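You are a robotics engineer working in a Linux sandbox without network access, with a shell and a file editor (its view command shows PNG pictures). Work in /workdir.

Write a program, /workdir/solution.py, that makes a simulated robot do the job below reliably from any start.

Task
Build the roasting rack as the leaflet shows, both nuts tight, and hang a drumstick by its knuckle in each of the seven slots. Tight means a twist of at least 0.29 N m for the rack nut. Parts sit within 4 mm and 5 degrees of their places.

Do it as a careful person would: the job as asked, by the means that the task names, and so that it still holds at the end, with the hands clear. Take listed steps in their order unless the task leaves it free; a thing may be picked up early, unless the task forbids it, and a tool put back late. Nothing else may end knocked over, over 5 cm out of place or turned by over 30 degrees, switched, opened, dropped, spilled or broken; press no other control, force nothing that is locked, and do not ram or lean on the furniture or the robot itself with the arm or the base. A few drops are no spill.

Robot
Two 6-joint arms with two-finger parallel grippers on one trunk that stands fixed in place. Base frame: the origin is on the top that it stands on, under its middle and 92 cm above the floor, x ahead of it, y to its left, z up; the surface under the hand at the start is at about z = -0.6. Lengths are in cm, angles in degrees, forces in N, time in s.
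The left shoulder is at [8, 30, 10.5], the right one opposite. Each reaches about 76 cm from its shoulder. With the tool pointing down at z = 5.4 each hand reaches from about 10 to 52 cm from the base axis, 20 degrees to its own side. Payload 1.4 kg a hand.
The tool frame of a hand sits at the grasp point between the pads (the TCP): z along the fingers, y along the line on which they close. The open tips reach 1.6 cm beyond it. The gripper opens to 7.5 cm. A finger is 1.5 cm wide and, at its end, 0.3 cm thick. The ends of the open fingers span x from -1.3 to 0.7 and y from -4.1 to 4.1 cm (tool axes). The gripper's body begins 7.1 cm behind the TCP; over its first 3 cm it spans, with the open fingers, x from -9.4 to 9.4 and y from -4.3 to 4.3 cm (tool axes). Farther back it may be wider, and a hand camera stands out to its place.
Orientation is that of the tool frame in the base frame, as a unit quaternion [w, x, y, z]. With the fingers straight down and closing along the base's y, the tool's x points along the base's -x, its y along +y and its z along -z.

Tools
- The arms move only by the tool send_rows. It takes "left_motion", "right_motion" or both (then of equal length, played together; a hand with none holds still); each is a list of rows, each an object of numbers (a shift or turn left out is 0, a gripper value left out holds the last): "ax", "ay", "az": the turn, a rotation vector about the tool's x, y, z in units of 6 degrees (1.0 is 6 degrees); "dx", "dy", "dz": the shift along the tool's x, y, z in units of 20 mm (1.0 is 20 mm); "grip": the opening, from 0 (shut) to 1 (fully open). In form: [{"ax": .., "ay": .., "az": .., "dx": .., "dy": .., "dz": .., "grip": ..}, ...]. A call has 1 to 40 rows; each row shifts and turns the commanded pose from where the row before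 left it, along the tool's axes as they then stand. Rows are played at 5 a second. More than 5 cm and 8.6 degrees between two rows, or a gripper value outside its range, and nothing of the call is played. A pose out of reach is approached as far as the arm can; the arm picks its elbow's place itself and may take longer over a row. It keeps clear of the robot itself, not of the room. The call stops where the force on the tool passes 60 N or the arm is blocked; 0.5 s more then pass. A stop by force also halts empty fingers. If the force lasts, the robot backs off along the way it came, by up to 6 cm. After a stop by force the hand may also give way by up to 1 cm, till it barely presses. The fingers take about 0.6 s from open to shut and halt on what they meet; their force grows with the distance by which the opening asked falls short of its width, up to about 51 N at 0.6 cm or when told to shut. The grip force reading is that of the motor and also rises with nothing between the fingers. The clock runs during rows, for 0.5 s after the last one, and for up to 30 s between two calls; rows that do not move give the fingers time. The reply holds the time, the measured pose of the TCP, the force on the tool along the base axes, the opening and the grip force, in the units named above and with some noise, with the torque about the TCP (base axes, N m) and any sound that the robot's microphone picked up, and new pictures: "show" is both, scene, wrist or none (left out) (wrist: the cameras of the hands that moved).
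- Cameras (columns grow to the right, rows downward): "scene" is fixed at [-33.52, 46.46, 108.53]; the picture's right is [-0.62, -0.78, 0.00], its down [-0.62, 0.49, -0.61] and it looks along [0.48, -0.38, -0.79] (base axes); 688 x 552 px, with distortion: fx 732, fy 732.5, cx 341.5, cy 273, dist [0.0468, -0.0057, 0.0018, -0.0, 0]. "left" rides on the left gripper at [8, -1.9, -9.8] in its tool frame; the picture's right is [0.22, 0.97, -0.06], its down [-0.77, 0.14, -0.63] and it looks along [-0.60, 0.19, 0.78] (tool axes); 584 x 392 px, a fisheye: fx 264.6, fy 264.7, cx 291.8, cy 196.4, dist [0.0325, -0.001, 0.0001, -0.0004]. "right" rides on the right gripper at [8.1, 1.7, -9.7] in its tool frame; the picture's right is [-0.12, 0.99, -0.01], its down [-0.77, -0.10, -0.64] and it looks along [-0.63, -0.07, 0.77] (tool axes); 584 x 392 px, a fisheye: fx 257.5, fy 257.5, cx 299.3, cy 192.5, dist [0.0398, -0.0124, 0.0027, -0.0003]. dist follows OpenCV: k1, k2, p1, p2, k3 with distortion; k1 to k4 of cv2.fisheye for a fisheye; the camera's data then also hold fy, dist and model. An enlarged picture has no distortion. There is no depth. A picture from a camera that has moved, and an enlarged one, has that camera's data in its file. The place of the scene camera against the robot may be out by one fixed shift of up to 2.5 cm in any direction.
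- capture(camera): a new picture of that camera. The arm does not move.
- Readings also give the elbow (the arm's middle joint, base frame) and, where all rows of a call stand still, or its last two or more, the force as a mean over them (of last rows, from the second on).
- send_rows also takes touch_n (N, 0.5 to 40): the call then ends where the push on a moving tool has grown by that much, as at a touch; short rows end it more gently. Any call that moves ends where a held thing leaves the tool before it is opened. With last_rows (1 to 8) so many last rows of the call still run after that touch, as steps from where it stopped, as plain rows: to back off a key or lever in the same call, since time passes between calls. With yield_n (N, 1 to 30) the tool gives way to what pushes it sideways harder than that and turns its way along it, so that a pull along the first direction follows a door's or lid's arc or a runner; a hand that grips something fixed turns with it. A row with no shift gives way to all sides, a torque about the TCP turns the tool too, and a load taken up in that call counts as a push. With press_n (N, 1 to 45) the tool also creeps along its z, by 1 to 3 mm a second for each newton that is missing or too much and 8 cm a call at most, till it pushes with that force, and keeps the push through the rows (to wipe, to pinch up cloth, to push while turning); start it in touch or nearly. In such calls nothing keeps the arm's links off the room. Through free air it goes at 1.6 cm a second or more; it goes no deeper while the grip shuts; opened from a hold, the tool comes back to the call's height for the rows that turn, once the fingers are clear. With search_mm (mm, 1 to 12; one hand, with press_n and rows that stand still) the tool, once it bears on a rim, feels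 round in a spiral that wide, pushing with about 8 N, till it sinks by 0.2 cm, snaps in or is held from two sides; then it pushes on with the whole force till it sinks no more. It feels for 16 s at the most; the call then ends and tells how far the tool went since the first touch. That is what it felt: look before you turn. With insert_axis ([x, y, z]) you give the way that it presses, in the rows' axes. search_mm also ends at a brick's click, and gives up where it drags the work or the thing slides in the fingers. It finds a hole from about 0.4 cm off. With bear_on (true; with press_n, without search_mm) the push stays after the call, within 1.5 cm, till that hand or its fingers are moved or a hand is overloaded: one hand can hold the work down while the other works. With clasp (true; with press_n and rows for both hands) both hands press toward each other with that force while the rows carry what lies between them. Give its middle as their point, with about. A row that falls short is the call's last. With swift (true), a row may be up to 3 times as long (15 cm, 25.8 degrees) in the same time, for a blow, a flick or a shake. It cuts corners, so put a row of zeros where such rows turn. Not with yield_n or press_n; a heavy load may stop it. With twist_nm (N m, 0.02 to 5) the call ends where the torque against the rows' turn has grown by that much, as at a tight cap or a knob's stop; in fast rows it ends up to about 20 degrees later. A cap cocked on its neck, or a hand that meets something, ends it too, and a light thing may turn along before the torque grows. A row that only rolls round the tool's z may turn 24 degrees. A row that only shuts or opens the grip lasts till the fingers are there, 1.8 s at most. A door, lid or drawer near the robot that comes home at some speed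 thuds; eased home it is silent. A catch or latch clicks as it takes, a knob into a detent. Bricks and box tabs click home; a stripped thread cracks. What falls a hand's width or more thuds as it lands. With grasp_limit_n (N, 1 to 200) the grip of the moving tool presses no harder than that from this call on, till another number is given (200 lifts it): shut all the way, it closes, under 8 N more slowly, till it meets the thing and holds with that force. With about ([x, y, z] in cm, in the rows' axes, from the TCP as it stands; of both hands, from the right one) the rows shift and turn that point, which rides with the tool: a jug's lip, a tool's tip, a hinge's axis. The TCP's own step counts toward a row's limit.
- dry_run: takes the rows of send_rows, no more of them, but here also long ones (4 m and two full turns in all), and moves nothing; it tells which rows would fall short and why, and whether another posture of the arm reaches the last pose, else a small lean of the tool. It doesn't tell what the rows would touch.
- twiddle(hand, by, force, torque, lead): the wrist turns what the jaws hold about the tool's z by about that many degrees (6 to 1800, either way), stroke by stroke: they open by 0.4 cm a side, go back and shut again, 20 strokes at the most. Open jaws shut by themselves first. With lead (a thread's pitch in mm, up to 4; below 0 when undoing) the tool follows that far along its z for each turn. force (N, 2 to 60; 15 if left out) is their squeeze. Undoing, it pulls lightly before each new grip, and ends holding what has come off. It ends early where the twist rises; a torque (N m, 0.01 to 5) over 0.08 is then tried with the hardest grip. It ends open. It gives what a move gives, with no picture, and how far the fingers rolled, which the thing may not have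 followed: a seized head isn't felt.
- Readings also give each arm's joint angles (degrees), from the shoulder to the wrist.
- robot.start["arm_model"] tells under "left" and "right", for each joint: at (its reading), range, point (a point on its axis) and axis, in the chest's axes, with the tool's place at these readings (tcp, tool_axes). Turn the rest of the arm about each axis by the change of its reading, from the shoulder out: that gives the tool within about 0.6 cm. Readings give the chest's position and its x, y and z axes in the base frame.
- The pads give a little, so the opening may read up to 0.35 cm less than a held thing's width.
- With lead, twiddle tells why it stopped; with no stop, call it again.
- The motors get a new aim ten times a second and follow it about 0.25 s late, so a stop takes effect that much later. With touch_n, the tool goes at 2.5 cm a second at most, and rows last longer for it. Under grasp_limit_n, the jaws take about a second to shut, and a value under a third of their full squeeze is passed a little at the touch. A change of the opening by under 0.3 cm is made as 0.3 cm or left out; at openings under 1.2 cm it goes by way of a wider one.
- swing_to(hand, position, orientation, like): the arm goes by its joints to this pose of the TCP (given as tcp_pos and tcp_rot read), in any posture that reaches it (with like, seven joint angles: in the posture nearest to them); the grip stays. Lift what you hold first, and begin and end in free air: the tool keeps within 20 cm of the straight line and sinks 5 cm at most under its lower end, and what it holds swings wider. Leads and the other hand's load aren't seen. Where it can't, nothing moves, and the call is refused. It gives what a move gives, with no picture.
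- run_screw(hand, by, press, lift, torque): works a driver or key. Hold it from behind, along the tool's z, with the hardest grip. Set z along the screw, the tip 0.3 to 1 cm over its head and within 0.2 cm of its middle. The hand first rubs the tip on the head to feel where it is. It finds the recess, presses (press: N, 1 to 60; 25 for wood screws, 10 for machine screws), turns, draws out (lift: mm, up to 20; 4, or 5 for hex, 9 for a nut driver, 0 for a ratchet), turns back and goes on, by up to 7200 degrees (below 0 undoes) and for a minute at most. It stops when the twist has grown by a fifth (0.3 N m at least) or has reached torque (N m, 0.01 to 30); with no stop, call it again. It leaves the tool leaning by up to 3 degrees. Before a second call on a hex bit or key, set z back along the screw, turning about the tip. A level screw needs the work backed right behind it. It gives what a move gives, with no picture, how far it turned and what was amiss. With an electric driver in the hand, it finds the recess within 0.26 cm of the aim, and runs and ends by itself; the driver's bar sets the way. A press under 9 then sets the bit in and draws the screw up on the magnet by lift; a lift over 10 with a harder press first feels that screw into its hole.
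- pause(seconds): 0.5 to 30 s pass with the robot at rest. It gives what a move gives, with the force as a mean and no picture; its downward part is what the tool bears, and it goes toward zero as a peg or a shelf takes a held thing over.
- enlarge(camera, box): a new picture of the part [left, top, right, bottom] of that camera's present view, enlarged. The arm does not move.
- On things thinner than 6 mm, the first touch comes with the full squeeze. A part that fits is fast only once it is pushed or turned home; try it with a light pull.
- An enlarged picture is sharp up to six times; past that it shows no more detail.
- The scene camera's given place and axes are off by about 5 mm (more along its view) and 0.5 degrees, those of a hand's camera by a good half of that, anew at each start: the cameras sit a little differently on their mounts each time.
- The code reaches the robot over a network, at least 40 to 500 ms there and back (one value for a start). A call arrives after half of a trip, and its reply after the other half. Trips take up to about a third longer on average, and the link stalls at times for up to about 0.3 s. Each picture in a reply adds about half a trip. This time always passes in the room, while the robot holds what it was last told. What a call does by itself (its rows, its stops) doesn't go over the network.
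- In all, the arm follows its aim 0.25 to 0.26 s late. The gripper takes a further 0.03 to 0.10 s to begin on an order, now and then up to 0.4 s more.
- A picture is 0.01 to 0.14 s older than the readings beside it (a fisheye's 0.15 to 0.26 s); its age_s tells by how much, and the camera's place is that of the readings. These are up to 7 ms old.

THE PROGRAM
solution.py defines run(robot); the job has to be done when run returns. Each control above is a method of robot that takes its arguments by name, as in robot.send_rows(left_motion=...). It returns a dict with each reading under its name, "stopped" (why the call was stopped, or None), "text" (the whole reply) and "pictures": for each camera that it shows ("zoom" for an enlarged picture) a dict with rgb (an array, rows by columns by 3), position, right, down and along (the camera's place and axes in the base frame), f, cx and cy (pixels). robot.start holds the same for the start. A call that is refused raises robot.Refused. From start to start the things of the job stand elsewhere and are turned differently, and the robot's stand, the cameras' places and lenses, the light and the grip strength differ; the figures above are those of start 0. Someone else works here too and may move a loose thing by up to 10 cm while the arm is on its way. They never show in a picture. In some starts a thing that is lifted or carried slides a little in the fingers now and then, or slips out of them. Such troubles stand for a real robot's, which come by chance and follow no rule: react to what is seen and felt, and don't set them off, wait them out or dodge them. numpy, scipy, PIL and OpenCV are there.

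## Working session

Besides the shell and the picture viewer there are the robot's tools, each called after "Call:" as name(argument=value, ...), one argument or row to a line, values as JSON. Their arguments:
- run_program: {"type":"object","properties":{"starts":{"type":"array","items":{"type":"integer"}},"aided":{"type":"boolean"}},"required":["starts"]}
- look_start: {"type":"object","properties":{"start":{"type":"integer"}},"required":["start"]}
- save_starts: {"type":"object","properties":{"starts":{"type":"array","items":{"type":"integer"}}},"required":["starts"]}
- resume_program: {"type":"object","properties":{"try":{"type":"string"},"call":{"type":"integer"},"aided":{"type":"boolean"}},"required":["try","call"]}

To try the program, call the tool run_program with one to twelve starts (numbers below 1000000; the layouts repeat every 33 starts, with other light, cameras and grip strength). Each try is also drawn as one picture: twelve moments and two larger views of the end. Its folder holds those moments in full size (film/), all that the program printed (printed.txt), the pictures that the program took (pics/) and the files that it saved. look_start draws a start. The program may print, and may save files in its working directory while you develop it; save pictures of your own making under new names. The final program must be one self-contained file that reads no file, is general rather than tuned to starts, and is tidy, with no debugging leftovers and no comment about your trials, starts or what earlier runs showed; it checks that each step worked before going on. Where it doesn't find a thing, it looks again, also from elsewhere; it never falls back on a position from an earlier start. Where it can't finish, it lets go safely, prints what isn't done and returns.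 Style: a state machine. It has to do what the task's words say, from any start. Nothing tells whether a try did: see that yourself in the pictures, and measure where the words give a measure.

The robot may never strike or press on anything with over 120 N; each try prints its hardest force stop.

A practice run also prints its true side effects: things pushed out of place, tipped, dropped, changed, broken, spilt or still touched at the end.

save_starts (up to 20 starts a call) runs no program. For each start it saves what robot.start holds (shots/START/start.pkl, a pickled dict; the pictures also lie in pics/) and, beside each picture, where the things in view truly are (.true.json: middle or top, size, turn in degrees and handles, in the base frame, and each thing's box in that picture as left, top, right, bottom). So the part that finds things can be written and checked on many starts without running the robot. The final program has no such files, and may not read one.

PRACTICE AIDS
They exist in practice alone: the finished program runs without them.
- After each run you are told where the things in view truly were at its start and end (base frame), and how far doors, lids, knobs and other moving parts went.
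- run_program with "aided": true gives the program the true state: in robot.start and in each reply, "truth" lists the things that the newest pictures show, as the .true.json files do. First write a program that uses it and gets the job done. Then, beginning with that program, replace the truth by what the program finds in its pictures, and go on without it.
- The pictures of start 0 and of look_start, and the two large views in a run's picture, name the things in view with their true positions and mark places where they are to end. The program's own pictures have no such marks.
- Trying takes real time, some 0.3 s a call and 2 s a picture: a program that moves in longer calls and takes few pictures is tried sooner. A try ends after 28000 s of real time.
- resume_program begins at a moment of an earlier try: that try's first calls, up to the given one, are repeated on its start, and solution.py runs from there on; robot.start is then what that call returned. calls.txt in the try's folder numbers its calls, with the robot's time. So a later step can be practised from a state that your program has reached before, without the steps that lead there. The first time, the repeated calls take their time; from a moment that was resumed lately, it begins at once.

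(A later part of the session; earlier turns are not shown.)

```bash
cd /workdir; cat src/cam.py src/rec.py src/dv.py; cat lg.sh
```

```text
# ----------------------------------------------------------------- pictures
def zoom_box(lens, centre, half):
    """Box of the fisheye picture whose enlargement shows the square of that centre and half width (tangents)."""
    rows, cols = lens["rgb"].shape[:2]
    middle, focal = np.array([lens["cx"], lens["cy"]]), np.array([lens["f"], lens["fy"]])
    angles = np.linspace(0, 1.45, 200)
    radii = angles * (1 + sum(k * angles ** (2 * i + 2) for i, k in enumerate(lens["dist"])))

    def box(p):
        return np.r_[p[:2], np.minimum(p[:2] + p[2:], [cols, rows])]

    def misfit(p):
        b = box(p)
        d = (np.array([(u, v) for u in np.linspace(b[0], b[2], 3) for v in np.linspace(b[1], b[3], 3)]) - middle) / focal
        r = np.linalg.norm(d, axis=1) + 1e-9
        t = d * (np.tan(np.interp(r, radii, angles)) / r)[:, None]
        lo, hi = t.min(0), t.max(0)
        return np.r_[(lo + hi) / 2 - centre, (hi - lo).max() / 2 - half, 0.03 * ((hi - lo) / 2 - half)]

    guess = middle + focal * unit(centre) * np.interp(math.atan(norm(centre)), angles, radii)
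    guess = np.clip(guess, 30, [cols - 30, rows - 30])
    fit = optimize.least_squares(misfit, np.r_[guess - 25, 50, 50], max_nfev=30,
                                 bounds=([0, 0, 20, 20], [cols - 20, rows - 20, cols, rows]))
    return [int(round(v)) for v in box(fit.x)]


def camera_pose(picture):
    axes = np.c_[picture["right"], picture["down"], picture["along"]]
    return pose(Rotation.from_matrix(axes).as_matrix(), picture["position"])


def blur(image, sigma):
    return cv2.GaussianBlur(image, (0, 0), sigma)


def sample(image, uv):
    """Bilinear values of an image at pixel places of any shape."""
    flat = np.asarray(uv, np.float32).reshape(-1, 2)
    padded = np.zeros((math.ceil(len(flat) / 512 + 1e-6) * 512, 2), np.float32)
    padded[:len(flat)] = flat
    out = cv2.remap(image, padded.reshape(-1, 512, 2), None, cv2.INTER_LINEAR, borderMode=cv2.BORDER_REPLICATE)
    return out.reshape(len(padded), -1)[:len(flat)].reshape(np.shape(uv)[:-1] + image.shape[2:])


def grid(lo, hi, step, z):
    """Points of a level raster, indexed [y, x]."""
    x, y = np.meshgrid(np.arange(lo[0], hi[0], step), np.arange(lo[1], hi[1], step))
    return np.stack([x, y, np.full_like(x, z)], -1)


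FINGER_CORNERS = np.array([(0.8, 0, 1.8), (0.8, 0.35, 1.8), (-0.8, 0, 1.8), (-0.8, 0.35, 1.8), (-9, 0, -4.8), (-9, 3.5, -4.8),
                           (0.9, 0, -6.5), (0.9, 2.6, -6.0)])


class View:
    """An enlarged picture of a hand camera, with the arm's angles and the camera's pose."""

    def __init__(self, picture, hand, q, opening):
        self.rgb, self.hand, self.q, self.opening = np.ascontiguousarray(picture["rgb"], np.uint8), hand, q, opening
        self.f, self.centre = picture["f"], np.array([picture["cx"], picture["cy"]])
        self.T = self.tool = self.play = self.covered = None
        self.doubt, self.original = 0.15, self

    @property
    def eye(self):
        return self.T[:3, 3]

    def tones(self):
        return np.log(self.rgb.astype(np.float32) + 12)

    def colours(self):
        """Brightness, red against green, and yellow against blue."""
        return self.tones() @ np.array([[0.2, 1.2, 0.4], [0.25, -1.2, 0.4], [0.15, 0, -0.8]], np.float32)

    @functools.lru_cache(16)
    def slope_maps(self, level):
        image = blur(self.colours(), 1.2 * 2 ** level)[::2 ** level, ::2 ** level]
        return [np.int16(cv2.Sobel(image, cv2.CV_32F, *d, scale=1800)) for d in ((1, 0), (0, 1))]

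    def slopes(self, uv, sigma):
        """The colours' slopes to the right and downward at pixel places, over about sigma pixels."""
        level = int(np.clip(round(math.log2(max(sigma, 1) / 1.2)), 0, 4))
        return np.concatenate([sample(s, uv / 2 ** level) for s in self.original.slope_maps(level)], -1) / np.float32(4000)

    def project(self, points):
        c = (points - self.eye) @ self.T[:3, :3]
        return c[..., :2] / np.maximum(c[..., 2:], 1e-2) * self.f + self.centre

    def magnification(self, points):
        return self.f / np.maximum((points - self.eye) @ self.T[:3, 2], 1.0)

    def inside(self, uv, border=2):
        return ((uv > border) & (uv < np.array(self.rgb.shape[1::-1]) - 1 - border)).all(-1)

    def hide(self, corners, below=99.0):
        """Rule out what lies, below some level, in the part of the picture that a thing with these corners covers."""
        if self.covered is None:
            self.covered = np.full(self.rgb.shape[:2], -99, np.float32)
            for side in (-1, 1):
                self.hide(apply(self.tool, (FINGER_CORNERS + Y * self.opening / 2) * (1, side, 1)))
        corners = corners[(corners - self.eye) @ self.T[:3, 2] > 1]
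        if len(corners):
            hull = cv2.convexHull(self.project(corners).astype(np.int32))
            self.covered = np.maximum(self.covered, cv2.fillConvexPoly(self.covered.copy(), hull, float(below)))

    def without(self, covers, below=99.0):
        """A copy of the view in which these things are ruled out too."""
        view = copy.copy(self)
        for corners in covers:
            view.hide(corners, below)
        return view

    def carried(self, tool):
        """A copy of the view as if the hand had stood at another pose; it holds for what rides with the hand."""
        view = copy.copy(self)
        view.T, view.tool = tool @ inv(self.tool) @ self.T, tool
        return view

    def shows(self, points):
        """Whether points fall in the picture, clear of the hand's own fingers and of all else that hides them."""
        self.hide(np.zeros((0, 3)))
        uv = self.project(points)
        return self.inside(uv) & (sample(self.covered, np.round(uv)) < points[..., 2])

    def rays(self, uv):
        t = (np.asarray(uv, float) - self.centre) / self.f
        return np.concatenate([t, np.ones_like(t[..., :1])], -1) @ self.T[:3, :3].T

    def on_level(self, uv, z):
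        r = self.rays(uv)
        return self.eye + r * (z - self.eye[2]) / r[..., 2:]


# -------------------------------------------------------------- calibration
LINK_MASSES = ((1, 1.47, (0, 0, 13.2)), (2, 0.98, (12.2, 0, 5.4)), (3, 0.47, (0, 0, -5.8)),
               (4, 0.4, (0, 0, -3.6)), (5, 0.7, (0, 0, -7)))
# An arm's errors: six joint offsets, four sags under weight, two plays, the camera's turn and shift on its mount,
# and the shift of the arm's foot against the counter, whose top is the plane z = 0 of all that follows.
ERROR_MEAN = np.r_[np.zeros(6), 0.06, 0.06, 0.22, 0.38, 0.23, 0.08, np.zeros(8), 0.5]
ERROR_SPREAD = np.r_[1.5, 0.7, 1.0, 2, 2, 3, 0.02, 0.03, 0.1, 0.3, 0.08, 0.08, [0.3] * 3, 0.4, 0.3, 0.4, [0.3] * 3]
SHARED_SPREAD = np.r_[np.zeros(20), 0.4]
ERROR_DOUBT = np.kron(np.eye(2), np.diag(ERROR_SPREAD ** 2)) + np.kron(np.ones((2, 2)), np.diag(SHARED_SPREAD ** 2))
PLAY_SPREAD = np.array([0.25, 0.08, 0.1, 0.15, 0.3, 0.15])
N_ERRORS = len(ERROR_DOUBT)
OWN_ERRORS = {"left": slice(0, N_ERRORS // 2), "right": slice(N_ERRORS // 2, N_ERRORS)}


def speckles(view):
    """The counter's dark specks in a view: pixel places, and the pattern around each as seen from above."""
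    reach = min(2.1 * view.eye[2], 58.0)
    coarse = grid(view.eye - reach, view.eye + reach, 1.0, 0)
    coarse = coarse[view.inside(view.project(coarse)) & (np.linalg.norm(coarse - view.eye, axis=-1) < reach)]
    if len(coarse) < 30:
        return np.zeros((0, 2)), np.zeros((0, 81), np.float32)
    points = grid(coarse.min(0) - 1, coarse.max(0) + 1, 0.1, 0)
    uv = view.project(points)
    grey = sample(blur(view.tones().mean(-1), 0.6), uv)
    busy = cv2.morphologyEx(blur(grey, 2.5), cv2.MORPH_GRADIENT, np.ones((9, 9))) > 0.22
    plain = view.inside(uv) & (np.linalg.norm(points - view.eye, axis=-1) < reach) & ~busy
    plain = cv2.erode(plain.astype(np.uint8), np.ones((7, 7)), borderValue=0) > 0
    depth = blur(grey, 3.0) - blur(grey, 1.1)
    r, c = np.nonzero(plain & (depth == cv2.dilate(depth, np.ones((5, 5)))) & (depth > 0.014))
    best = np.argsort(-depth[r, c])[:1500]
    r, c = r[best], c[best]
    at = np.stack([c, r], -1).astype(float)
    for k, (before, after) in enumerate(((depth[r, c - 1], depth[r, c + 1]), (depth[r - 1, c], depth[r + 1, c]))):
        at[:, k] += 0.5 * (before - after) / np.minimum(before + after - 2 * depth[r, c], -1e-9)
    pattern = np.tanh(sample(depth, at[:, None] + grid((-8, -8), (9, 9), 2, 0)[..., :2].reshape(-1, 2)) / 0.03)
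    pattern[:, 40] = 0
    return view.project(points[0, 0] + np.c_[at, np.zeros(len(at))] * 0.1), unit(pattern).astype(np.float32)


def pair_up(places, patterns, other_places, other_patterns, within):
    """Indices of the specks that two sets share."""
    if min(len(places), len(other_places)) < 12:
        return [], []
    near = spatial.cKDTree(places).sparse_distance_matrix(spatial.cKDTree(other_places), within, output_type="ndarray")
    likeness = np.zeros((len(places), len(other_places)), np.float32)
    likeness[near["i"], near["j"]] = (patterns @ other_patterns.T)[near["i"], near["j"]]
    j = likeness.argmax(1)
    i = np.nonzero((likeness.max(1) > 0.68) & (likeness.argmax(0)[j] == np.arange(len(j))))[0]
    if len(i) < 12:
        return [], []
    H, good = cv2.findHomography(places[i, :2], other_places[j[i], :2], cv2.RANSAC, 0.1, maxIters=4000)
    if H is None or good.sum() < 12:
        return [], []
    i = i[good[:, 0] > 0]
    return i, j[i]


def landing(view, uv):
    """Where pixels fall on the counter, and how that changes with the camera's turn and place."""
    points = view.on_level(uv, 0)
    v = points - view.eye
    slide = np.zeros((len(v), 2, 3))
    slide[:, 0, 0] = slide[:, 1, 1] = 1
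    slide[:, :, 2] = -v[:, :2] / v[:, 2:]
    return points, np.concatenate([np.cross(v[:, None], slide), slide], -1)


def error_terms(hand, q):
    """How each of an arm's errors adds to its joint angles."""
    frames = chain(hand, q)
    weights = [(k, frames[k][..., :3, :] @ (*c, 1), 0.0981 * m) for k, m, c in LINK_MASSES]
    M = np.zeros(np.shape(q) + ERROR_MEAN.shape) + np.eye(6, len(ERROR_MEAN))
    for j in range(1, 5):
        lever = sum(w * (c - frames[j][..., :3, 3]) for k, c, w in weights if k >= j)
        M[..., j, 5 + j] = np.cross(lever, frames[j][..., :3, JOINT_AXES[j]])[..., 2]
    M[..., 3, 10], M[..., 4, 11] = np.tanh(M[..., 3, 8] / 0.1), np.tanh(M[..., 4, 9] / 0.1)
    return M


class Calibration:
    """Where the hands truly are: learnt, and checked at each picture, from the specks of the counter."""

    def __init__(self, start):
        self.mount = {h: inv(read_pose(start, h)) @ camera_pose(start["pictures"][h]) for h in SIDE}
        self.errors, self.doubt = np.tile(ERROR_MEAN, 2), ERROR_DOUBT
        self.marks, self.patterns = np.zeros((0, 3)), np.zeros((0, 81), np.float32)

    def offset(self, hand, q):
        return error_terms(hand, q) @ self.errors[OWN_ERRORS[hand]]

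    def stand(self, hand):
        return self.errors[OWN_ERRORS[hand]][18:]

    def camera(self, hand):
        """The camera's true pose in the tool frame."""
        e, mount = self.errors[OWN_ERRORS[hand]], self.mount[hand]
        return pose(turn(e[12:15]) @ mount[:3, :3], mount[:3, 3] + e[15:18])

    def view(self, picture, hand, opening):
        view = View(picture, hand, inverse(hand, camera_pose(picture) @ inv(self.mount[hand])), opening)
        self.place(view, np.zeros(6))
        return view

    def place(self, view, play):
        """Set a view's pose; gives how its turn and place change with the errors and the play."""
        hand, terms = view.hand, error_terms(view.hand, view.q)
        frames = [shifted(f, self.stand(hand)) for f in chain(hand, view.q + self.offset(hand, view.q) + play)]
        view.play, view.tool, view.T = play.copy(), frames[-1], frames[-1] @ self.camera(hand)
        axes = np.radians([f[:3, a] for f, a in zip(frames, JOINT_AXES)])
        joints = np.c_[axes, np.cross(axes, [view.eye - f[:3, 3] for f in frames[:6]])].T
        own = joints @ terms
        own[:3, 12:15], own[3:, 15:18], own[3:, 18:] = np.radians(view.tool[:3, :3]), view.tool[:3, :3], np.eye(3)
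        J = np.c_[np.zeros((6, N_ERRORS)), joints]
        J[:, OWN_ERRORS[hand]] = own
        return J

    def learn(self, views):
        """Fit both arms to overlapping views and map the specks; gives the views that are tied in."""
        plays = np.zeros((len(views), 6))
        for within, tolerances in ((7.0, (5, 2, 0.5, 0.2, 0.1, 0.05)), (0.6, (0.1, 0.05, 0.04))):
            found = [speckles(v) for v in views]
            places = [v.on_level(uv, 0) for v, (uv, _) in zip(views, found)]
            pairs = [(a, b, *pair_up(places[a], found[a][1], places[b], found[b][1], within))
                     for a in range(len(views)) for b in range(a)]
            pairs = [p for p in pairs if len(p[2])]
            for tolerance in tolerances:
                self.adjust(views, plays, found, pairs, tolerance)
        places = [v.on_level(uv, 0) for v, (uv, _) in zip(views, found)]
        sums, counts = [p.copy() for p in places], [np.ones(len(p)) for p in places]
        for a, b, i, j in pairs:
            good = np.linalg.norm(places[a][i] - places[b][j], axis=1) < 0.08
            for one, k, other, m in ((a, i[good], b, j[good]), (b, j[good], a, i[good])):
                sums[one][k] += places[other][m]
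                counts[one][k] += 1
        count = np.concatenate(counts)
        marks, patterns = np.concatenate(sums) / count[:, None], np.concatenate([f[1] for f in found])
        shared = np.nonzero(count > 1)[0]
        shared = shared[np.unique(np.round(marks[shared] / 0.15), axis=0, return_index=True)[1]]
        self.marks, self.patterns, self.doubt = marks[shared], patterns[shared], ERROR_DOUBT
        return [v for v, specks in zip(views, found) if self.locate(v, specks)]

    def adjust(self, views, plays, found, pairs, tolerance):
        """One Gauss-Newton step over both arms' errors and each view's play."""
        H = linalg.block_diag(np.linalg.inv(ERROR_DOUBT), np.diag(np.tile(PLAY_SPREAD, len(views)) ** -2.0))
        g = H @ np.r_[self.errors - np.tile(ERROR_MEAN, 2), plays.ravel()]
        chains, landings = np.zeros((len(views), 6, len(g))), []
        for k, view in enumerate(views):
            chains[k][:, np.r_[:N_ERRORS, N_ERRORS + 6 * k + np.arange(6)]] = self.place(view, plays[k])
            landings.append(landing(view, found[k][0]))
        for a, b, i, j in pairs:
            e = (landings[a][0][i] - landings[b][0][j])[:, :2]
            w = 0.08 ** -2 / (1 + (e ** 2).sum(1) / tolerance ** 2) ** 2
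            J, C = np.concatenate([landings[a][1][i], -landings[b][1][j]], -1), np.r_[chains[a], chains[b]]
            # A misfit counts relative to the cameras' height, or shrinking the whole scene would lessen it.
            J[:, :, [5, 11]] -= e[:, :, None] / (views[a].eye[2] + views[b].eye[2])
            weighted = (J * w[:, None, None]).reshape(-1, 12).T
            H += C.T @ (weighted @ J.reshape(-1, 12)) @ C
            g += C.T @ (weighted @ e.ravel())
        step = -np.linalg.solve(H, g)
        self.errors += step[:N_ERRORS]
        plays += step[N_ERRORS:].reshape(-1, 6)
        for view, play in zip(views, plays):
            self.place(view, play)

    def locate(self, view, specks=None):
        """Tie a view to the mapped specks and refine the arms' errors by it; tells whether that worked."""
        uv, patterns = specks or speckles(view)
        shown = view.inside(view.project(self.marks), -10)
        marks = self.marks[shown]
        i, j = pair_up(view.on_level(uv, 0), patterns, marks, self.patterns[shown], 1.5)
        if len(i) < 20:
            return False
        before, x = self.errors, np.zeros(N_ERRORS + 6)
        prior = linalg.block_diag(np.linalg.inv(self.doubt), np.diag(PLAY_SPREAD ** -2.0))
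        for tolerance in (2, 0.3, 0.1, 0.04, 0.04):
            chained = self.place(view, x[N_ERRORS:])
            points, J = landing(view, uv[i])
            e, J = (points - marks[j])[:, :2], J @ chained
            w = 0.05 ** -2 / (1 + (e ** 2).sum(1) / tolerance ** 2) ** 2
            H = prior + np.einsum("n,nai,naj->ij", w, J, J, optimize=True)
            x -= np.linalg.solve(H, prior @ x + np.einsum("n,nai,na->i", w, J, e))
            self.errors = before + x[:N_ERRORS]
        self.doubt = np.linalg.inv(H)[:N_ERRORS, :N_ERRORS]
        self.place(view, x[N_ERRORS:])
        view.doubt = 0.03
        return True

import pickle as _pk, time as _tm
np.set_printoptions(precision=2, suppress=True, linewidth=200)
class Rec:
    def __init__(s, robot):
        s.r = robot; s.start = robot.start; s.Refused = robot.Refused; s.log = [('start', {}, s.strip(robot.start))]
    def strip(s, r):
        o = dict(r); o['pictures'] = {c: {k: v for k, v in p.items() if k != 'rgb'} for c, p in (r.get('pictures') or {}).items()}
        return o
    def __getattr__(s, n):
        def f(**k):
            t = _tm.time(); r = getattr(s.r, n)(**k); o = s.strip(r); o['wall'] = _tm.time() - t
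            s.log.append((n, k, o))
            for w in ('thud', 'crack', 'click', 'heard', 'sound'):
                if w in r['text']: i = r['text'].index(w); P('SOUND', r['text'][max(i - 40, 0):i + 60].replace('\n', ' | ')); break
            return r
        return f
    def save(s):
        _pk.dump(s.log, open('log.pkl', 'wb'))

import os as _os, traceback as _tb, sys as _sys, glob as _glob, json as _json
_out=open('out.txt','w'); _rob=None; _t0=_tm.time()
def P(*a): print('[%d]'%(len(_rob.log)-1),*['%.2f'%x if isinstance(x,float) else x for x in a],file=_out,flush=True)
_nfit=[0]; CAP=7000
def show(s,guess):
    _nfit[0]+=1; D=inv(s.frame)@s.T@inv(guess)@s.frame; views=s.views
    P('  fit%d'%_nfit[0],[n for n,o in OUTLINES.items() if o is s.outline][0],s.T[:3,3],'d',D[:3,3],turn_of(D),'sup',s.support,float(s.merit),s.pieces,''.join('L' if v.doubt<.1 else '-' for v in views))
    ims=[]
    for v in views[-3:]:
        im=v.rgb[...,::-1].copy()
        for e in visible_edges(s.outline,s.T,s.scale,v)[0]:
            cv2.polylines(im,[np.clip(v.project(apply(s.T,np.array([e[0]*.75+e[1]*.25,e[0]*.25+e[1]*.75])))*16,-1e6,1e6).astype(np.int32).reshape(-1,1,2)],False,(0,255,0),1,cv2.LINE_AA,4)
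        ims.append(cv2.resize(im,(584,584)))
    if ims: cv2.imwrite('fit%03d.jpg'%_nfit[0],np.hstack(ims))
_refit=refit
def refit(o,v,guess,*a):
    f=_refit(o,v,guess,*a); show(f,guess); return f
def dump(o):
    if isinstance(o,Rec): return 'robot'
    if isinstance(o,type) and globals().get(o.__name__) is o: return 'class '+o.__name__
    if isinstance(o,Exception): return 'trouble'
    if o is _rob.Refused: return 'class Trouble'
def checkpoint(name,J):
    if name in('choose','rise','recover'): return
    P('time',_rob.log[-1][2].get('clock'),int(_tm.time()-_t0))
    p=_pk.Pickler(open('ck_%d.pkl'%(len(_rob.log)-1+OFFSET),'wb')); p.persistent_id=dump; p.dump(J); _rob.save()
    if name==STOP or _tm.time()-_t0>CAP or len(J.troubles)>9: print('CUT'); raise KeyboardInterrupt
def restore(f):
    u=_pk.Unpickler(open(f,'rb')); u.persistent_load=lambda i:_rob if i=='robot' else Trouble() if i=='trouble' else globals()[i[6:]]; return u.load()
def run(robot):
    global _rob
    _rob=robot=Rec(robot)
    try:
        if RESUME:
            J=restore('/workdir/runs/%s/ck_%d.pkl'%(RESUME,OFFSET)); st=J.state; Job.rise=lambda s:(HOOK(s) or st)
        else: J=Job(robot)
        J.run()
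    except KeyboardInterrupt: pass
    except Exception: P(_tb.format_exc()); print('EXC')
    finally: robot.save()
def HOOK(J): pass
#!/bin/bash
# lg.sh run from to [pattern to drop]
awk -v a=$2 -v b=$3 '{n=substr($1,2)+0; if(n>=a&&n<=b)print}' /workdir/runs/$1/out.txt | grep -v -E "${4:-cand|STATE choose| time }" | sed -e 's/  */ /g' -e 's/\[ /[/g' -e 's/ \]/]/g' -e 's/ sag .*//' | cut -c1-170
```

```bash
cd /workdir; for r in 110 114 121 116; do echo == $r; ls runs/039_start$r | head -5 | tr '\n' ' '; ls runs/039_start$r/pics | wc -l; grep -E "STATE|lean|hung|slant \(|reheld|TROUBLE|rocked" runs/039_start$r/out.txt | grep -v "STATE choose" | cut -c1-170 | tail -60; done
```

```text
== 110
calls.txt ck_100.pkl ck_1011.pkl ck_1024.pkl ck_1051.pkl 796
[833] STATE reseat_drumstick
[849] reheld -0.02 5.30 tip 0.06 [ 0.25 -0.    1.17] at [ 0.02 -1.83  0.14]
[852] STATE check
[865] slant (-2.9, -1) [0.03 0.1 ] [0.83 0.82] 0.84 0.20
[865] slant (8.7, -1) [-0.03 -1.33] [-0.31  1.54] 0.57 1.33
[865] slant (-8.7, -1) [0.03 0.14] [0.03 0.9 ] 0.85 0.22
[875] slant (2.9, -1) [-0.03 -1.42] [0.16 1.44] 0.60 1.41
[875] STATE reseat_drumstick
[893] reheld -0.02 6.10 tip 0.15 [ 0.29 -0.    1.24] at [-0.   -1.85  0.25]
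[896] STATE check
[911] slant (-2.9, -1) [0.08 0.09] [0.33 0.67] 0.83 0.18
[911] slant (8.7, -1) [ 0.02 -1.38] [-0.39  1.67] 0.50 1.38
[911] slant (-8.7, -1) [0.04 0.07] [-0.37  0.93] 0.82 0.15
[911] slant (2.9, -1) [-0.04 -1.37] [0.32 1.6 ] 0.59 1.38
[911] STATE reseat_drumstick
[933] reheld -0.02 5.80 tip 0.14 [ 0.19 -0.    1.27] at [-0.02 -1.83  0.21]
[936] STATE check
[949] slant (-2.9, -1) [0.01 0.11] [0.39 0.55] 0.73 0.16
[949] slant (8.7, -1) [-0.03 -0.21] [-0.06  0.9 ] 0.80 0.21
[949] slant (-8.7, -1) [-0.    0.08] [-0.09  0.91] 0.75 0.15
[949] slant (2.9, -1) [-0.   -1.39] [-0.16  1.94] 0.64 1.39
[949] STATE reseat_drumstick
[968] reheld -0.02 5.30 tip 0.17 [ 0.36 -0.    1.25] at [ 0.02 -1.81  0.19]
[971] STATE check
[986] slant (-2.9, -1) [0.02 0.11] [0.35 0.72] 0.72 0.18
[986] slant (8.7, -1) [ 0.01 -1.38] [-0.76  1.48] 0.49 1.38
[986] slant (-8.7, -1) [0.01 0.07] [0.05 1.02] 0.75 0.16
[986] slant (2.9, -1) [-0.   -1.35] [-0.33  2.15] 0.58 1.35
[986] STATE reseat_drumstick
[1008] reheld -0.02 4.90 tip 0.21 [0.25 0.   1.34] at [-0.07 -1.92  0.33]
[1011] STATE check
[1024] slant (-2.9, -1) [0.03 0.09] [0.34 0.64] 0.76 0.15
[1024] slant (8.7, -1) [-0.01 -1.35] [0. 0.] 0.43 1.36
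[1024] slant (-8.7, -1) [0.01 0.08] [0.36 0.99] 0.81 0.16
[1024] slant (2.9, -1) [ 0.01 -1.39] [-0.2   2.45] 0.62 1.39
[1024] STATE reseat_drumstick
[1048] reheld -0.02 5.20 tip 0.33 [ 0.36 -0.    1.44] at [-0.05 -1.73  0.1 ]
[1051] STATE check
[1064] slant (-2.9, -1) [0.05 0.07] [0.35 0.17] 0.80 0.11
[1064] slant (8.7, -1) [-0.03 -0.41] [-0.2   0.76] 0.69 0.42
[1064] slant (-8.7, -1) [0.03 0.04] [-0.18  0.47] 0.91 0.08
[1064] slant (2.9, -1) [-0.04 -1.73] [0.45 5.21] 0.57 1.73
[1064] STATE reseat_drumstick
[1080] TROUBLE reseat_drumstick the fingers have missed the knuckle
[1080] STATE recover
[1082] STATE check
[1095] slant (-2.9, -1) [0.05 0.06] [0.77 0.75] 0.71 0.17
[1095] slant (8.7, -1) [-0.04 -0.43] [-0.26  0.68] 0.66 0.44
[1095] slant (-8.7, -1) [0.03 0.06] [0.08 0.62] 0.82 0.13
[1116] STATE search
[1127] STATE hang_drumstick
[1164] hung (2.9, -1) [ 0.06 -2.03  0.01]
[1164] STATE check
[1177] slant (-2.9, -1) [0.01 0.09] [0.45 0.56] 0.75 0.14
[1177] slant (8.7, -1) [-0.04 -1.12] [-0.01  0.92] 0.58 1.12
[1177] slant (-8.7, -1) [-0.01  0.08] [0.3  0.43] 0.75 0.11
[1177] slant (2.9, -1) [-0.01 -0.42] [0.53 0.83] 0.64 0.42
[1177] STATE reseat_drumstick
[1203] reheld -0.02 5.90 tip 0.14 [ 0.14 -0.    1.3 ] at [-0.11 -2.01  0.22]
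[1206] STATE check
== 114
calls.txt ck_1004.pkl ck_1039.pkl ck_1070.pkl ck_1080.pkl 860
[823] STATE hang_drumstick
[861] hung (2.9, -1) [ 0.02 -1.85 -0.  ]
[861] STATE hang_drumstick
[906] hung (8.7, -1) [-0.02 -1.97  0.  ]
[906] STATE check
[921] slant (8.7, -1) [ 0.02 -0.18] [-0.42  0.96] 0.76 0.18
[921] slant (2.9, -1) [ 0.02 -0.13] [ 0.27 -0.17] 0.79 0.15
[921] slant (-2.9, -1) [ 0.02 -0.09] [0.3  0.03] 0.87 0.10
[921] slant (-8.7, -1) [-0.02 -0.24] [0.51 1.2 ] 0.80 0.24
[921] STATE hang_drumstick
[956] hung (0.0, 1) [0.07 1.75 0.  ]
[956] STATE hang_drumstick
[961] TROUBLE hang_drumstick the drumstick has moved
[961] STATE recover
[961] STATE hang_drumstick
[998] hung (-5.8, 1) [-0.02  1.61 -0.  ]
[998] STATE hang_drumstick
[1003] TROUBLE hang_drumstick the drumstick has moved
[1003] STATE recover
[1004] STATE hang_drumstick
[1039] hung (5.8, 1) [ 0.02  1.79 -0.02]
[1039] STATE check
[1052] slant (5.8, 1) [-0.07 -0.18] [ 0.66 -6.52] 0.71 0.73
[1070] slant (-5.8, 1) [ 0.03 -0.22] [0.1  0.62] 0.76 0.22
[1070] slant (2.9, -1) [-0.04 -0.71] [0.34 1.49] 0.71 0.71
[1070] slant (-2.9, -1) [-0.   -0.29] [0.71 1.05] 0.76 0.29
[1070] slant (0.0, 1) [ 0.   -0.22] [ 1.47 -0.38] 0.88 0.28
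[1070] slant (-8.7, -1) [-0.05 -0.46] [0.79 0.91] 0.77 0.46
[1070] STATE search
[1080] STATE hang_drumstick
[1090] TROUBLE hang_drumstick the right arm fell short
[1090] STATE recover
[1092] STATE search
[1102] STATE hang_drumstick
[1102] TROUBLE hang_drumstick no hand can move the drumstick
[1102] STATE recover
[1102] STATE hang_drumstick
[1102] TROUBLE hang_drumstick no hand can move the drumstick
[1102] STATE recover
[1102] STATE hang_drumstick
[1102] TROUBLE hang_drumstick no hand can move the drumstick
[1102] STATE recover
[1102] STATE search
[1108] STATE search
[1118] STATE search
[1126] STATE search
[1137] STATE search
[1145] STATE search
[1155] STATE hang_drumstick
[1160] TROUBLE hang_drumstick the drumstick is not where it was
[1160] STATE recover
[1160] STATE search
[1171] STATE search
[1182] STATE search
[1193] STATE search
[1204] STATE search
[1212] STATE hang_drumstick
[1212] TROUBLE hang_drumstick no hand can move the drumstick
[1212] STATE recover
[1212] STATE hang_drumstick
== 121
calls.txt ck_1001.pkl ck_1034.pkl ck_1068.pkl ck_1103.pkl 950
[1194] slant (8.7, -1) [-0.03 -0.57] [-0.42  0.22] 0.68 0.57
[1194] STATE reseat_drumstick
[1213] reheld -0.20 5.30 tip 0.16 [ 0.29 -0.    1.27] at [ 0.05 -1.85  0.21]
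[1216] STATE check
[1239] slant (-2.9, -1) [-0.03 -0.66] [0.2  0.31] 0.66 0.66
[1239] slant (-8.7, -1) [-0.   -0.36] [0.2  0.89] 0.76 0.36
[1239] slant (2.9, -1) [-0.04 -1.29] [0.09 1.  ] 0.58 1.29
[1239] slant (8.7, -1) [-0.03 -1.27] [-0.9   1.49] 0.55 1.27
[1239] STATE reseat_drumstick
[1258] reheld -0.02 6.10 tip 0.30 [ 0.45 -0.    1.38] at [-0.   -1.85  0.29]
[1261] STATE check
[1276] slant (-2.9, -1) [ 0.01 -0.01] [-0.27  0.48] 0.69 0.04
[1276] slant (-8.7, -1) [ 0.   -0.34] [0.34 0.78] 0.69 0.34
[1276] slant (2.9, -1) [ 0.02 -1.24] [0.25 0.86] 0.61 1.24
[1276] slant (8.7, -1) [-0.01 -1.23] [0.1  0.75] 0.54 1.23
[1276] STATE reseat_drumstick
[1296] reheld 0.01 5.90 tip 0.15 [0.27 0.   1.23] at [ 0.   -1.76  0.24]
[1299] STATE check
[1312] slant (-2.9, -1) [-0.01 -0.14] [ 0.13 -0.12] 0.71 0.15
[1312] slant (-8.7, -1) [ 0.01 -0.04] [0.14 0.25] 0.74 0.05
[1355] STATE search
[1366] STATE hang_drumstick
[1404] hung (2.9, -1) [ 0.01 -1.81  0.01]
[1404] STATE hang_drumstick
[1404] TROUBLE hang_drumstick no hand can move the drumstick
[1404] STATE recover
[1404] STATE hang_drumstick
[1404] TROUBLE hang_drumstick no hand can move the drumstick
[1404] STATE recover
[1404] STATE search
[1411] STATE search
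[1421] STATE hang_drumstick
[1421] TROUBLE hang_drumstick no hand can move the drumstick
[1421] STATE recover
[1421] STATE hang_drumstick
[1421] TROUBLE hang_drumstick no hand can move the drumstick
[1421] STATE recover
[1421] STATE hang_drumstick
[1421] TROUBLE hang_drumstick no hand can move the drumstick
[1421] STATE recover
[1421] STATE search
[1431] STATE check
[1445] slant (-2.9, -1) [ 0.01 -0.12] [-0.09  0.3 ] 0.66 0.12
[1445] slant (-8.7, -1) [ 0.02 -0.03] [-0.04  0.65] 0.73 0.05
[1445] slant (2.9, -1) [-0.02  0.16] [0.26 0.01] 0.72 0.16
[1466] STATE search
[1477] STATE search
[1488] STATE search
[1499] STATE search
[1510] STATE search
[1518] STATE hang_drumstick
[1518] TROUBLE hang_drumstick no hand can move the drumstick
[1518] STATE recover
[1518] STATE hang_drumstick
[1518] TROUBLE hang_drumstick no hand can move the drumstick
[1518] STATE recover
[1518] STATE hang_drumstick
[1518] TROUBLE hang_drumstick no hand can move the drumstick
[1518] STATE recover
[1518] STATE search
== 116
calls.txt ck_132.pkl ck_150.pkl ck_179.pkl ck_316.pkl 426
[0] STATE rise
[7] STATE survey
[61] STATE stand_post
[96] STATE stand_post
[132] STATE lay_rail
[150] STATE lay_rail
[179] STATE fit_nut
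[316] STATE check
[331] STATE fit_nut
[371] STATE check
[383] STATE fit_nut
[412] STATE check
[426] STATE fit_nut
[457] STATE check
[469] STATE fit_nut
[638] STATE check
[651] STATE fit_nut
[682] STATE check
[696] STATE fit_nut
```

```bash
cd /workdir; cat src/h5.py; for r in 110 114 121; do echo == $r; grep -E "lean |hung|slant \(|reheld|TROUBLE|rocked" runs/039_start$r/out.txt | sed -e 's/  */ /g' -e 's/\[ /[/g' -e 's/ \]/]/g' | cut -c1-130 | head -32; done
```

```text
_askew=Job.askew
Job.askew=lambda s: _askew(s) or [p for p in s.room.fitted('drumstick') if p.reseats<1 and not s.room.loose('drumstick') and sum(q.reseats>0 for q in s.room.parts)<5][::-1]
== 110
[556] TROUBLE fit_nut the nut is not where it was
[618] lean [-0.07 -0.36] [2.65 0.07 -0.02] 0.75 [23.13 -13.17]
[630] rocked [0.09 0.8 0.14] [-6.5 1.4 5.8]
[631] rocked [-0.06 0.36 0.09] [1.3 -1.5 -1.3]
[640] lean [-0.06 -0.06] [1.2 0.02 -0.09] 0.73 [23.12 -13.19]
[678] hung (-8.7, -1) [-0.05 -1.96 0.01]
[711] hung (-2.9, -1) [-0.05 -1.94 0.]
[750] hung (8.7, -1) [0.13 -1.71 0.01]
[784] hung (2.9, -1) [0.05 -1.78 0.]
[797] slant (-2.9, -1) [0.05 0.17] [0.53 -0.12] 0.84 0.19
[797] slant (8.7, -1) [-0.03 0.23] [-1.22 0.73] 0.74 0.32
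[797] slant (-8.7, -1) [-0.02 0.21] [-0.39 -0.08] 0.79 0.21
[797] slant (2.9, -1) [0.01 0.18] [-0.24 -0.] 0.71 0.18
[817] reheld 0.03 6.00 tip 0.19 [0.3 -0. 1.29] at [0.05 -1.84 0.14]
[833] slant (-2.9, -1) [0.11 0.15] [0.81 0.72] 0.78 0.27
[833] slant (8.7, -1) [-0. -0.04] [0.21 -0.06] 0.68 0.05
[833] slant (-8.7, -1) [0.08 0.2] [0.62 0.71] 0.82 0.29
[833] slant (2.9, -1) [-0.07 -1.37] [0.2 2.73] 0.45 1.38
[849] reheld -0.02 5.30 tip 0.06 [0.25 -0. 1.17] at [0.02 -1.83 0.14]
[865] slant (-2.9, -1) [0.03 0.1] [0.83 0.82] 0.84 0.20
[865] slant (8.7, -1) [-0.03 -1.33] [-0.31 1.54] 0.57 1.33
[865] slant (-8.7, -1) [0.03 0.14] [0.03 0.9] 0.85 0.22
[875] slant (2.9, -1) [-0.03 -1.42] [0.16 1.44] 0.60 1.41
[893] reheld -0.02 6.10 tip 0.15 [0.29 -0. 1.24] at [-0. -1.85 0.25]
[911] slant (-2.9, -1) [0.08 0.09] [0.33 0.67] 0.83 0.18
[911] slant (8.7, -1) [0.02 -1.38] [-0.39 1.67] 0.50 1.38
[911] slant (-8.7, -1) [0.04 0.07] [-0.37 0.93] 0.82 0.15
[911] slant (2.9, -1) [-0.04 -1.37] [0.32 1.6] 0.59 1.38
[933] reheld -0.02 5.80 tip 0.14 [0.19 -0. 1.27] at [-0.02 -1.83 0.21]
[949] slant (-2.9, -1) [0.01 0.11] [0.39 0.55] 0.73 0.16
[949] slant (8.7, -1) [-0.03 -0.21] [-0.06 0.9] 0.80 0.21
[949] slant (-8.7, -1) [-0. 0.08] [-0.09 0.91] 0.75 0.15
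== 114
[144] TROUBLE lay_rail the rail is not where it was
[688] lean [-0.07 -0.12] [1.07 -0.37 -0.38] 0.67 [23.21 -13.88]
[699] rocked [-0.08 0.49 -0.01] [-1. 3.4 0.2]
[700] rocked [0.06 0.26 0.04] [0.6 -3.4 1.2]
[709] lean [-0.06 -0.29] [0.95 -0.08 -0.05] 0.68 [23.25 -13.9]
[716] lean [-0.05 -0.24] [0.78 -0.26 -0.31] 0.68 [23.27 -13.92]
[728] rocked [0.1 0.67 -0.04] [-0.9 4.2 0.6]
[729] rocked [0.15 0.44 -0.01] [0.1 -3.1 0.8]
[739] lean [-0.03 -0.25] [0.22 -0.97 -0.99] 0.71 [23.52 -14.23]
[745] lean [-0.03 -0.29] [0.67 -1.04 -0.84] 0.70 [23.44 -14.29]
[780] hung (-8.7, -1) [0.01 -1.93 0.01]
[819] hung (-2.9, -1) [0.01 -1.98 0.]
[823] TROUBLE hang_drumstick the drumstick has moved
[861] hung (2.9, -1) [0.02 -1.85 -0.]
[906] hung (8.7, -1) [-0.02 -1.97 0.]
[921] slant (8.7, -1) [0.02 -0.18] [-0.42 0.96] 0.76 0.18
[921] slant (2.9, -1) [0.02 -0.13] [0.27 -0.17] 0.79 0.15
[921] slant (-2.9, -1) [0.02 -0.09] [0.3 0.03] 0.87 0.10
[921] slant (-8.7, -1) [-0.02 -0.24] [0.51 1.2] 0.80 0.24
[956] hung (0.0, 1) [0.07 1.75 0.]
[961] TROUBLE hang_drumstick the drumstick has moved
[998] hung (-5.8, 1) [-0.02 1.61 -0.]
[1003] TROUBLE hang_drumstick the drumstick has moved
[1039] hung (5.8, 1) [0.02 1.79 -0.02]
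[1052] slant (5.8, 1) [-0.07 -0.18] [0.66 -6.52] 0.71 0.73
[1070] slant (-5.8, 1) [0.03 -0.22] [0.1 0.62] 0.76 0.22
[1070] slant (2.9, -1) [-0.04 -0.71] [0.34 1.49] 0.71 0.71
[1070] slant (-2.9, -1) [-0. -0.29] [0.71 1.05] 0.76 0.29
[1070] slant (0.0, 1) [0. -0.22] [1.47 -0.38] 0.88 0.28
[1070] slant (-8.7, -1) [-0.05 -0.46] [0.79 0.91] 0.77 0.46
[1090] TROUBLE hang_drumstick the right arm fell short
[1102] TROUBLE hang_drumstick no hand can move the drumstick
== 121
[303] TROUBLE stand_post the post does not go in
[440] TROUBLE lay_rail stopped in row 1 (right hand): the held thing left the tool; the commanded pose is now the measured one
[979] lean [0.01 -0.18] [2.02 -0.09 -0.22] 0.63 [20.23 -13.15]
[991] rocked [0.12 0.64 -0.13] [-4.5 -1. 1.3]
[992] rocked [-0.02 0.25 -0.08] [1.2 -0.8 -0.9]
[1001] lean [0. 0.03] [1.2 -0.02 -0.11] 0.63 [20.23 -13.15]
[1034] hung (-2.9, -1) [0. -1.6 0.]
[1068] hung (2.9, -1) [-0.03 -1.86 0.]
[1103] hung (8.7, -1) [0.02 -1.7 0.]
[1150] hung (-8.7, -1) [-0.13 -2.2 0.08]
[1164] slant (-2.9, -1) [-0.01 -0.] [-0.25 -0.26] 0.67 0.04
[1164] slant (-8.7, -1) [0.01 -0.22] [0.08 -1.32] 0.56 0.33
[1164] slant (2.9, -1) [-0.06 0.09] [0.34 1.28] 0.67 0.19
[1164] slant (8.7, -1) [-0.06 0.17] [-0.34 0.08] 0.62 0.19
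[1178] reheld -0.02 7.90 tip 0.15 [0.22 -0. 1.25] at [0.06 -1.78 0.19]
[1194] slant (-2.9, -1) [-0.01 -0.62] [0.06 0.58] 0.69 0.62
[1194] slant (-8.7, -1) [-0.02 0.15] [-0.37 -0.19] 0.88 0.15
[1194] slant (2.9, -1) [-0.04 -0.65] [0.17 0.78] 0.72 0.65
[1194] slant (8.7, -1) [-0.03 -0.57] [-0.42 0.22] 0.68 0.57
[1213] reheld -0.20 5.30 tip 0.16 [0.29 -0. 1.27] at [0.05 -1.85 0.21]
[1239] slant (-2.9, -1) [-0.03 -0.66] [0.2 0.31] 0.66 0.66
[1239] slant (-8.7, -1) [-0. -0.36] [0.2 0.89] 0.76 0.36
[1239] slant (2.9, -1) [-0.04 -1.29] [0.09 1.] 0.58 1.29
[1239] slant (8.7, -1) [-0.03 -1.27] [-0.9 1.49] 0.55 1.27
[1258] reheld -0.02 6.10 tip 0.30 [0.45 -0. 1.38] at [-0. -1.85 0.29]
[1276] slant (-2.9, -1) [0.01 -0.01] [-0.27 0.48] 0.69 0.04
[1276] slant (-8.7, -1) [0. -0.34] [0.34 0.78] 0.69 0.34
[1276] slant (2.9, -1) [0.02 -1.24] [0.25 0.86] 0.61 1.24
[1276] slant (8.7, -1) [-0.01 -1.23] [0.1 0.75] 0.54 1.23
[1296] reheld 0.01 5.90 tip 0.15 [0.27 0. 1.23] at [0. -1.76 0.24]
[1312] slant (-2.9, -1) [-0.01 -0.14] [0.13 -0.12] 0.71 0.15
[1312] slant (-8.7, -1) [0.01 -0.04] [0.14 0.25] 0.74 0.05
```

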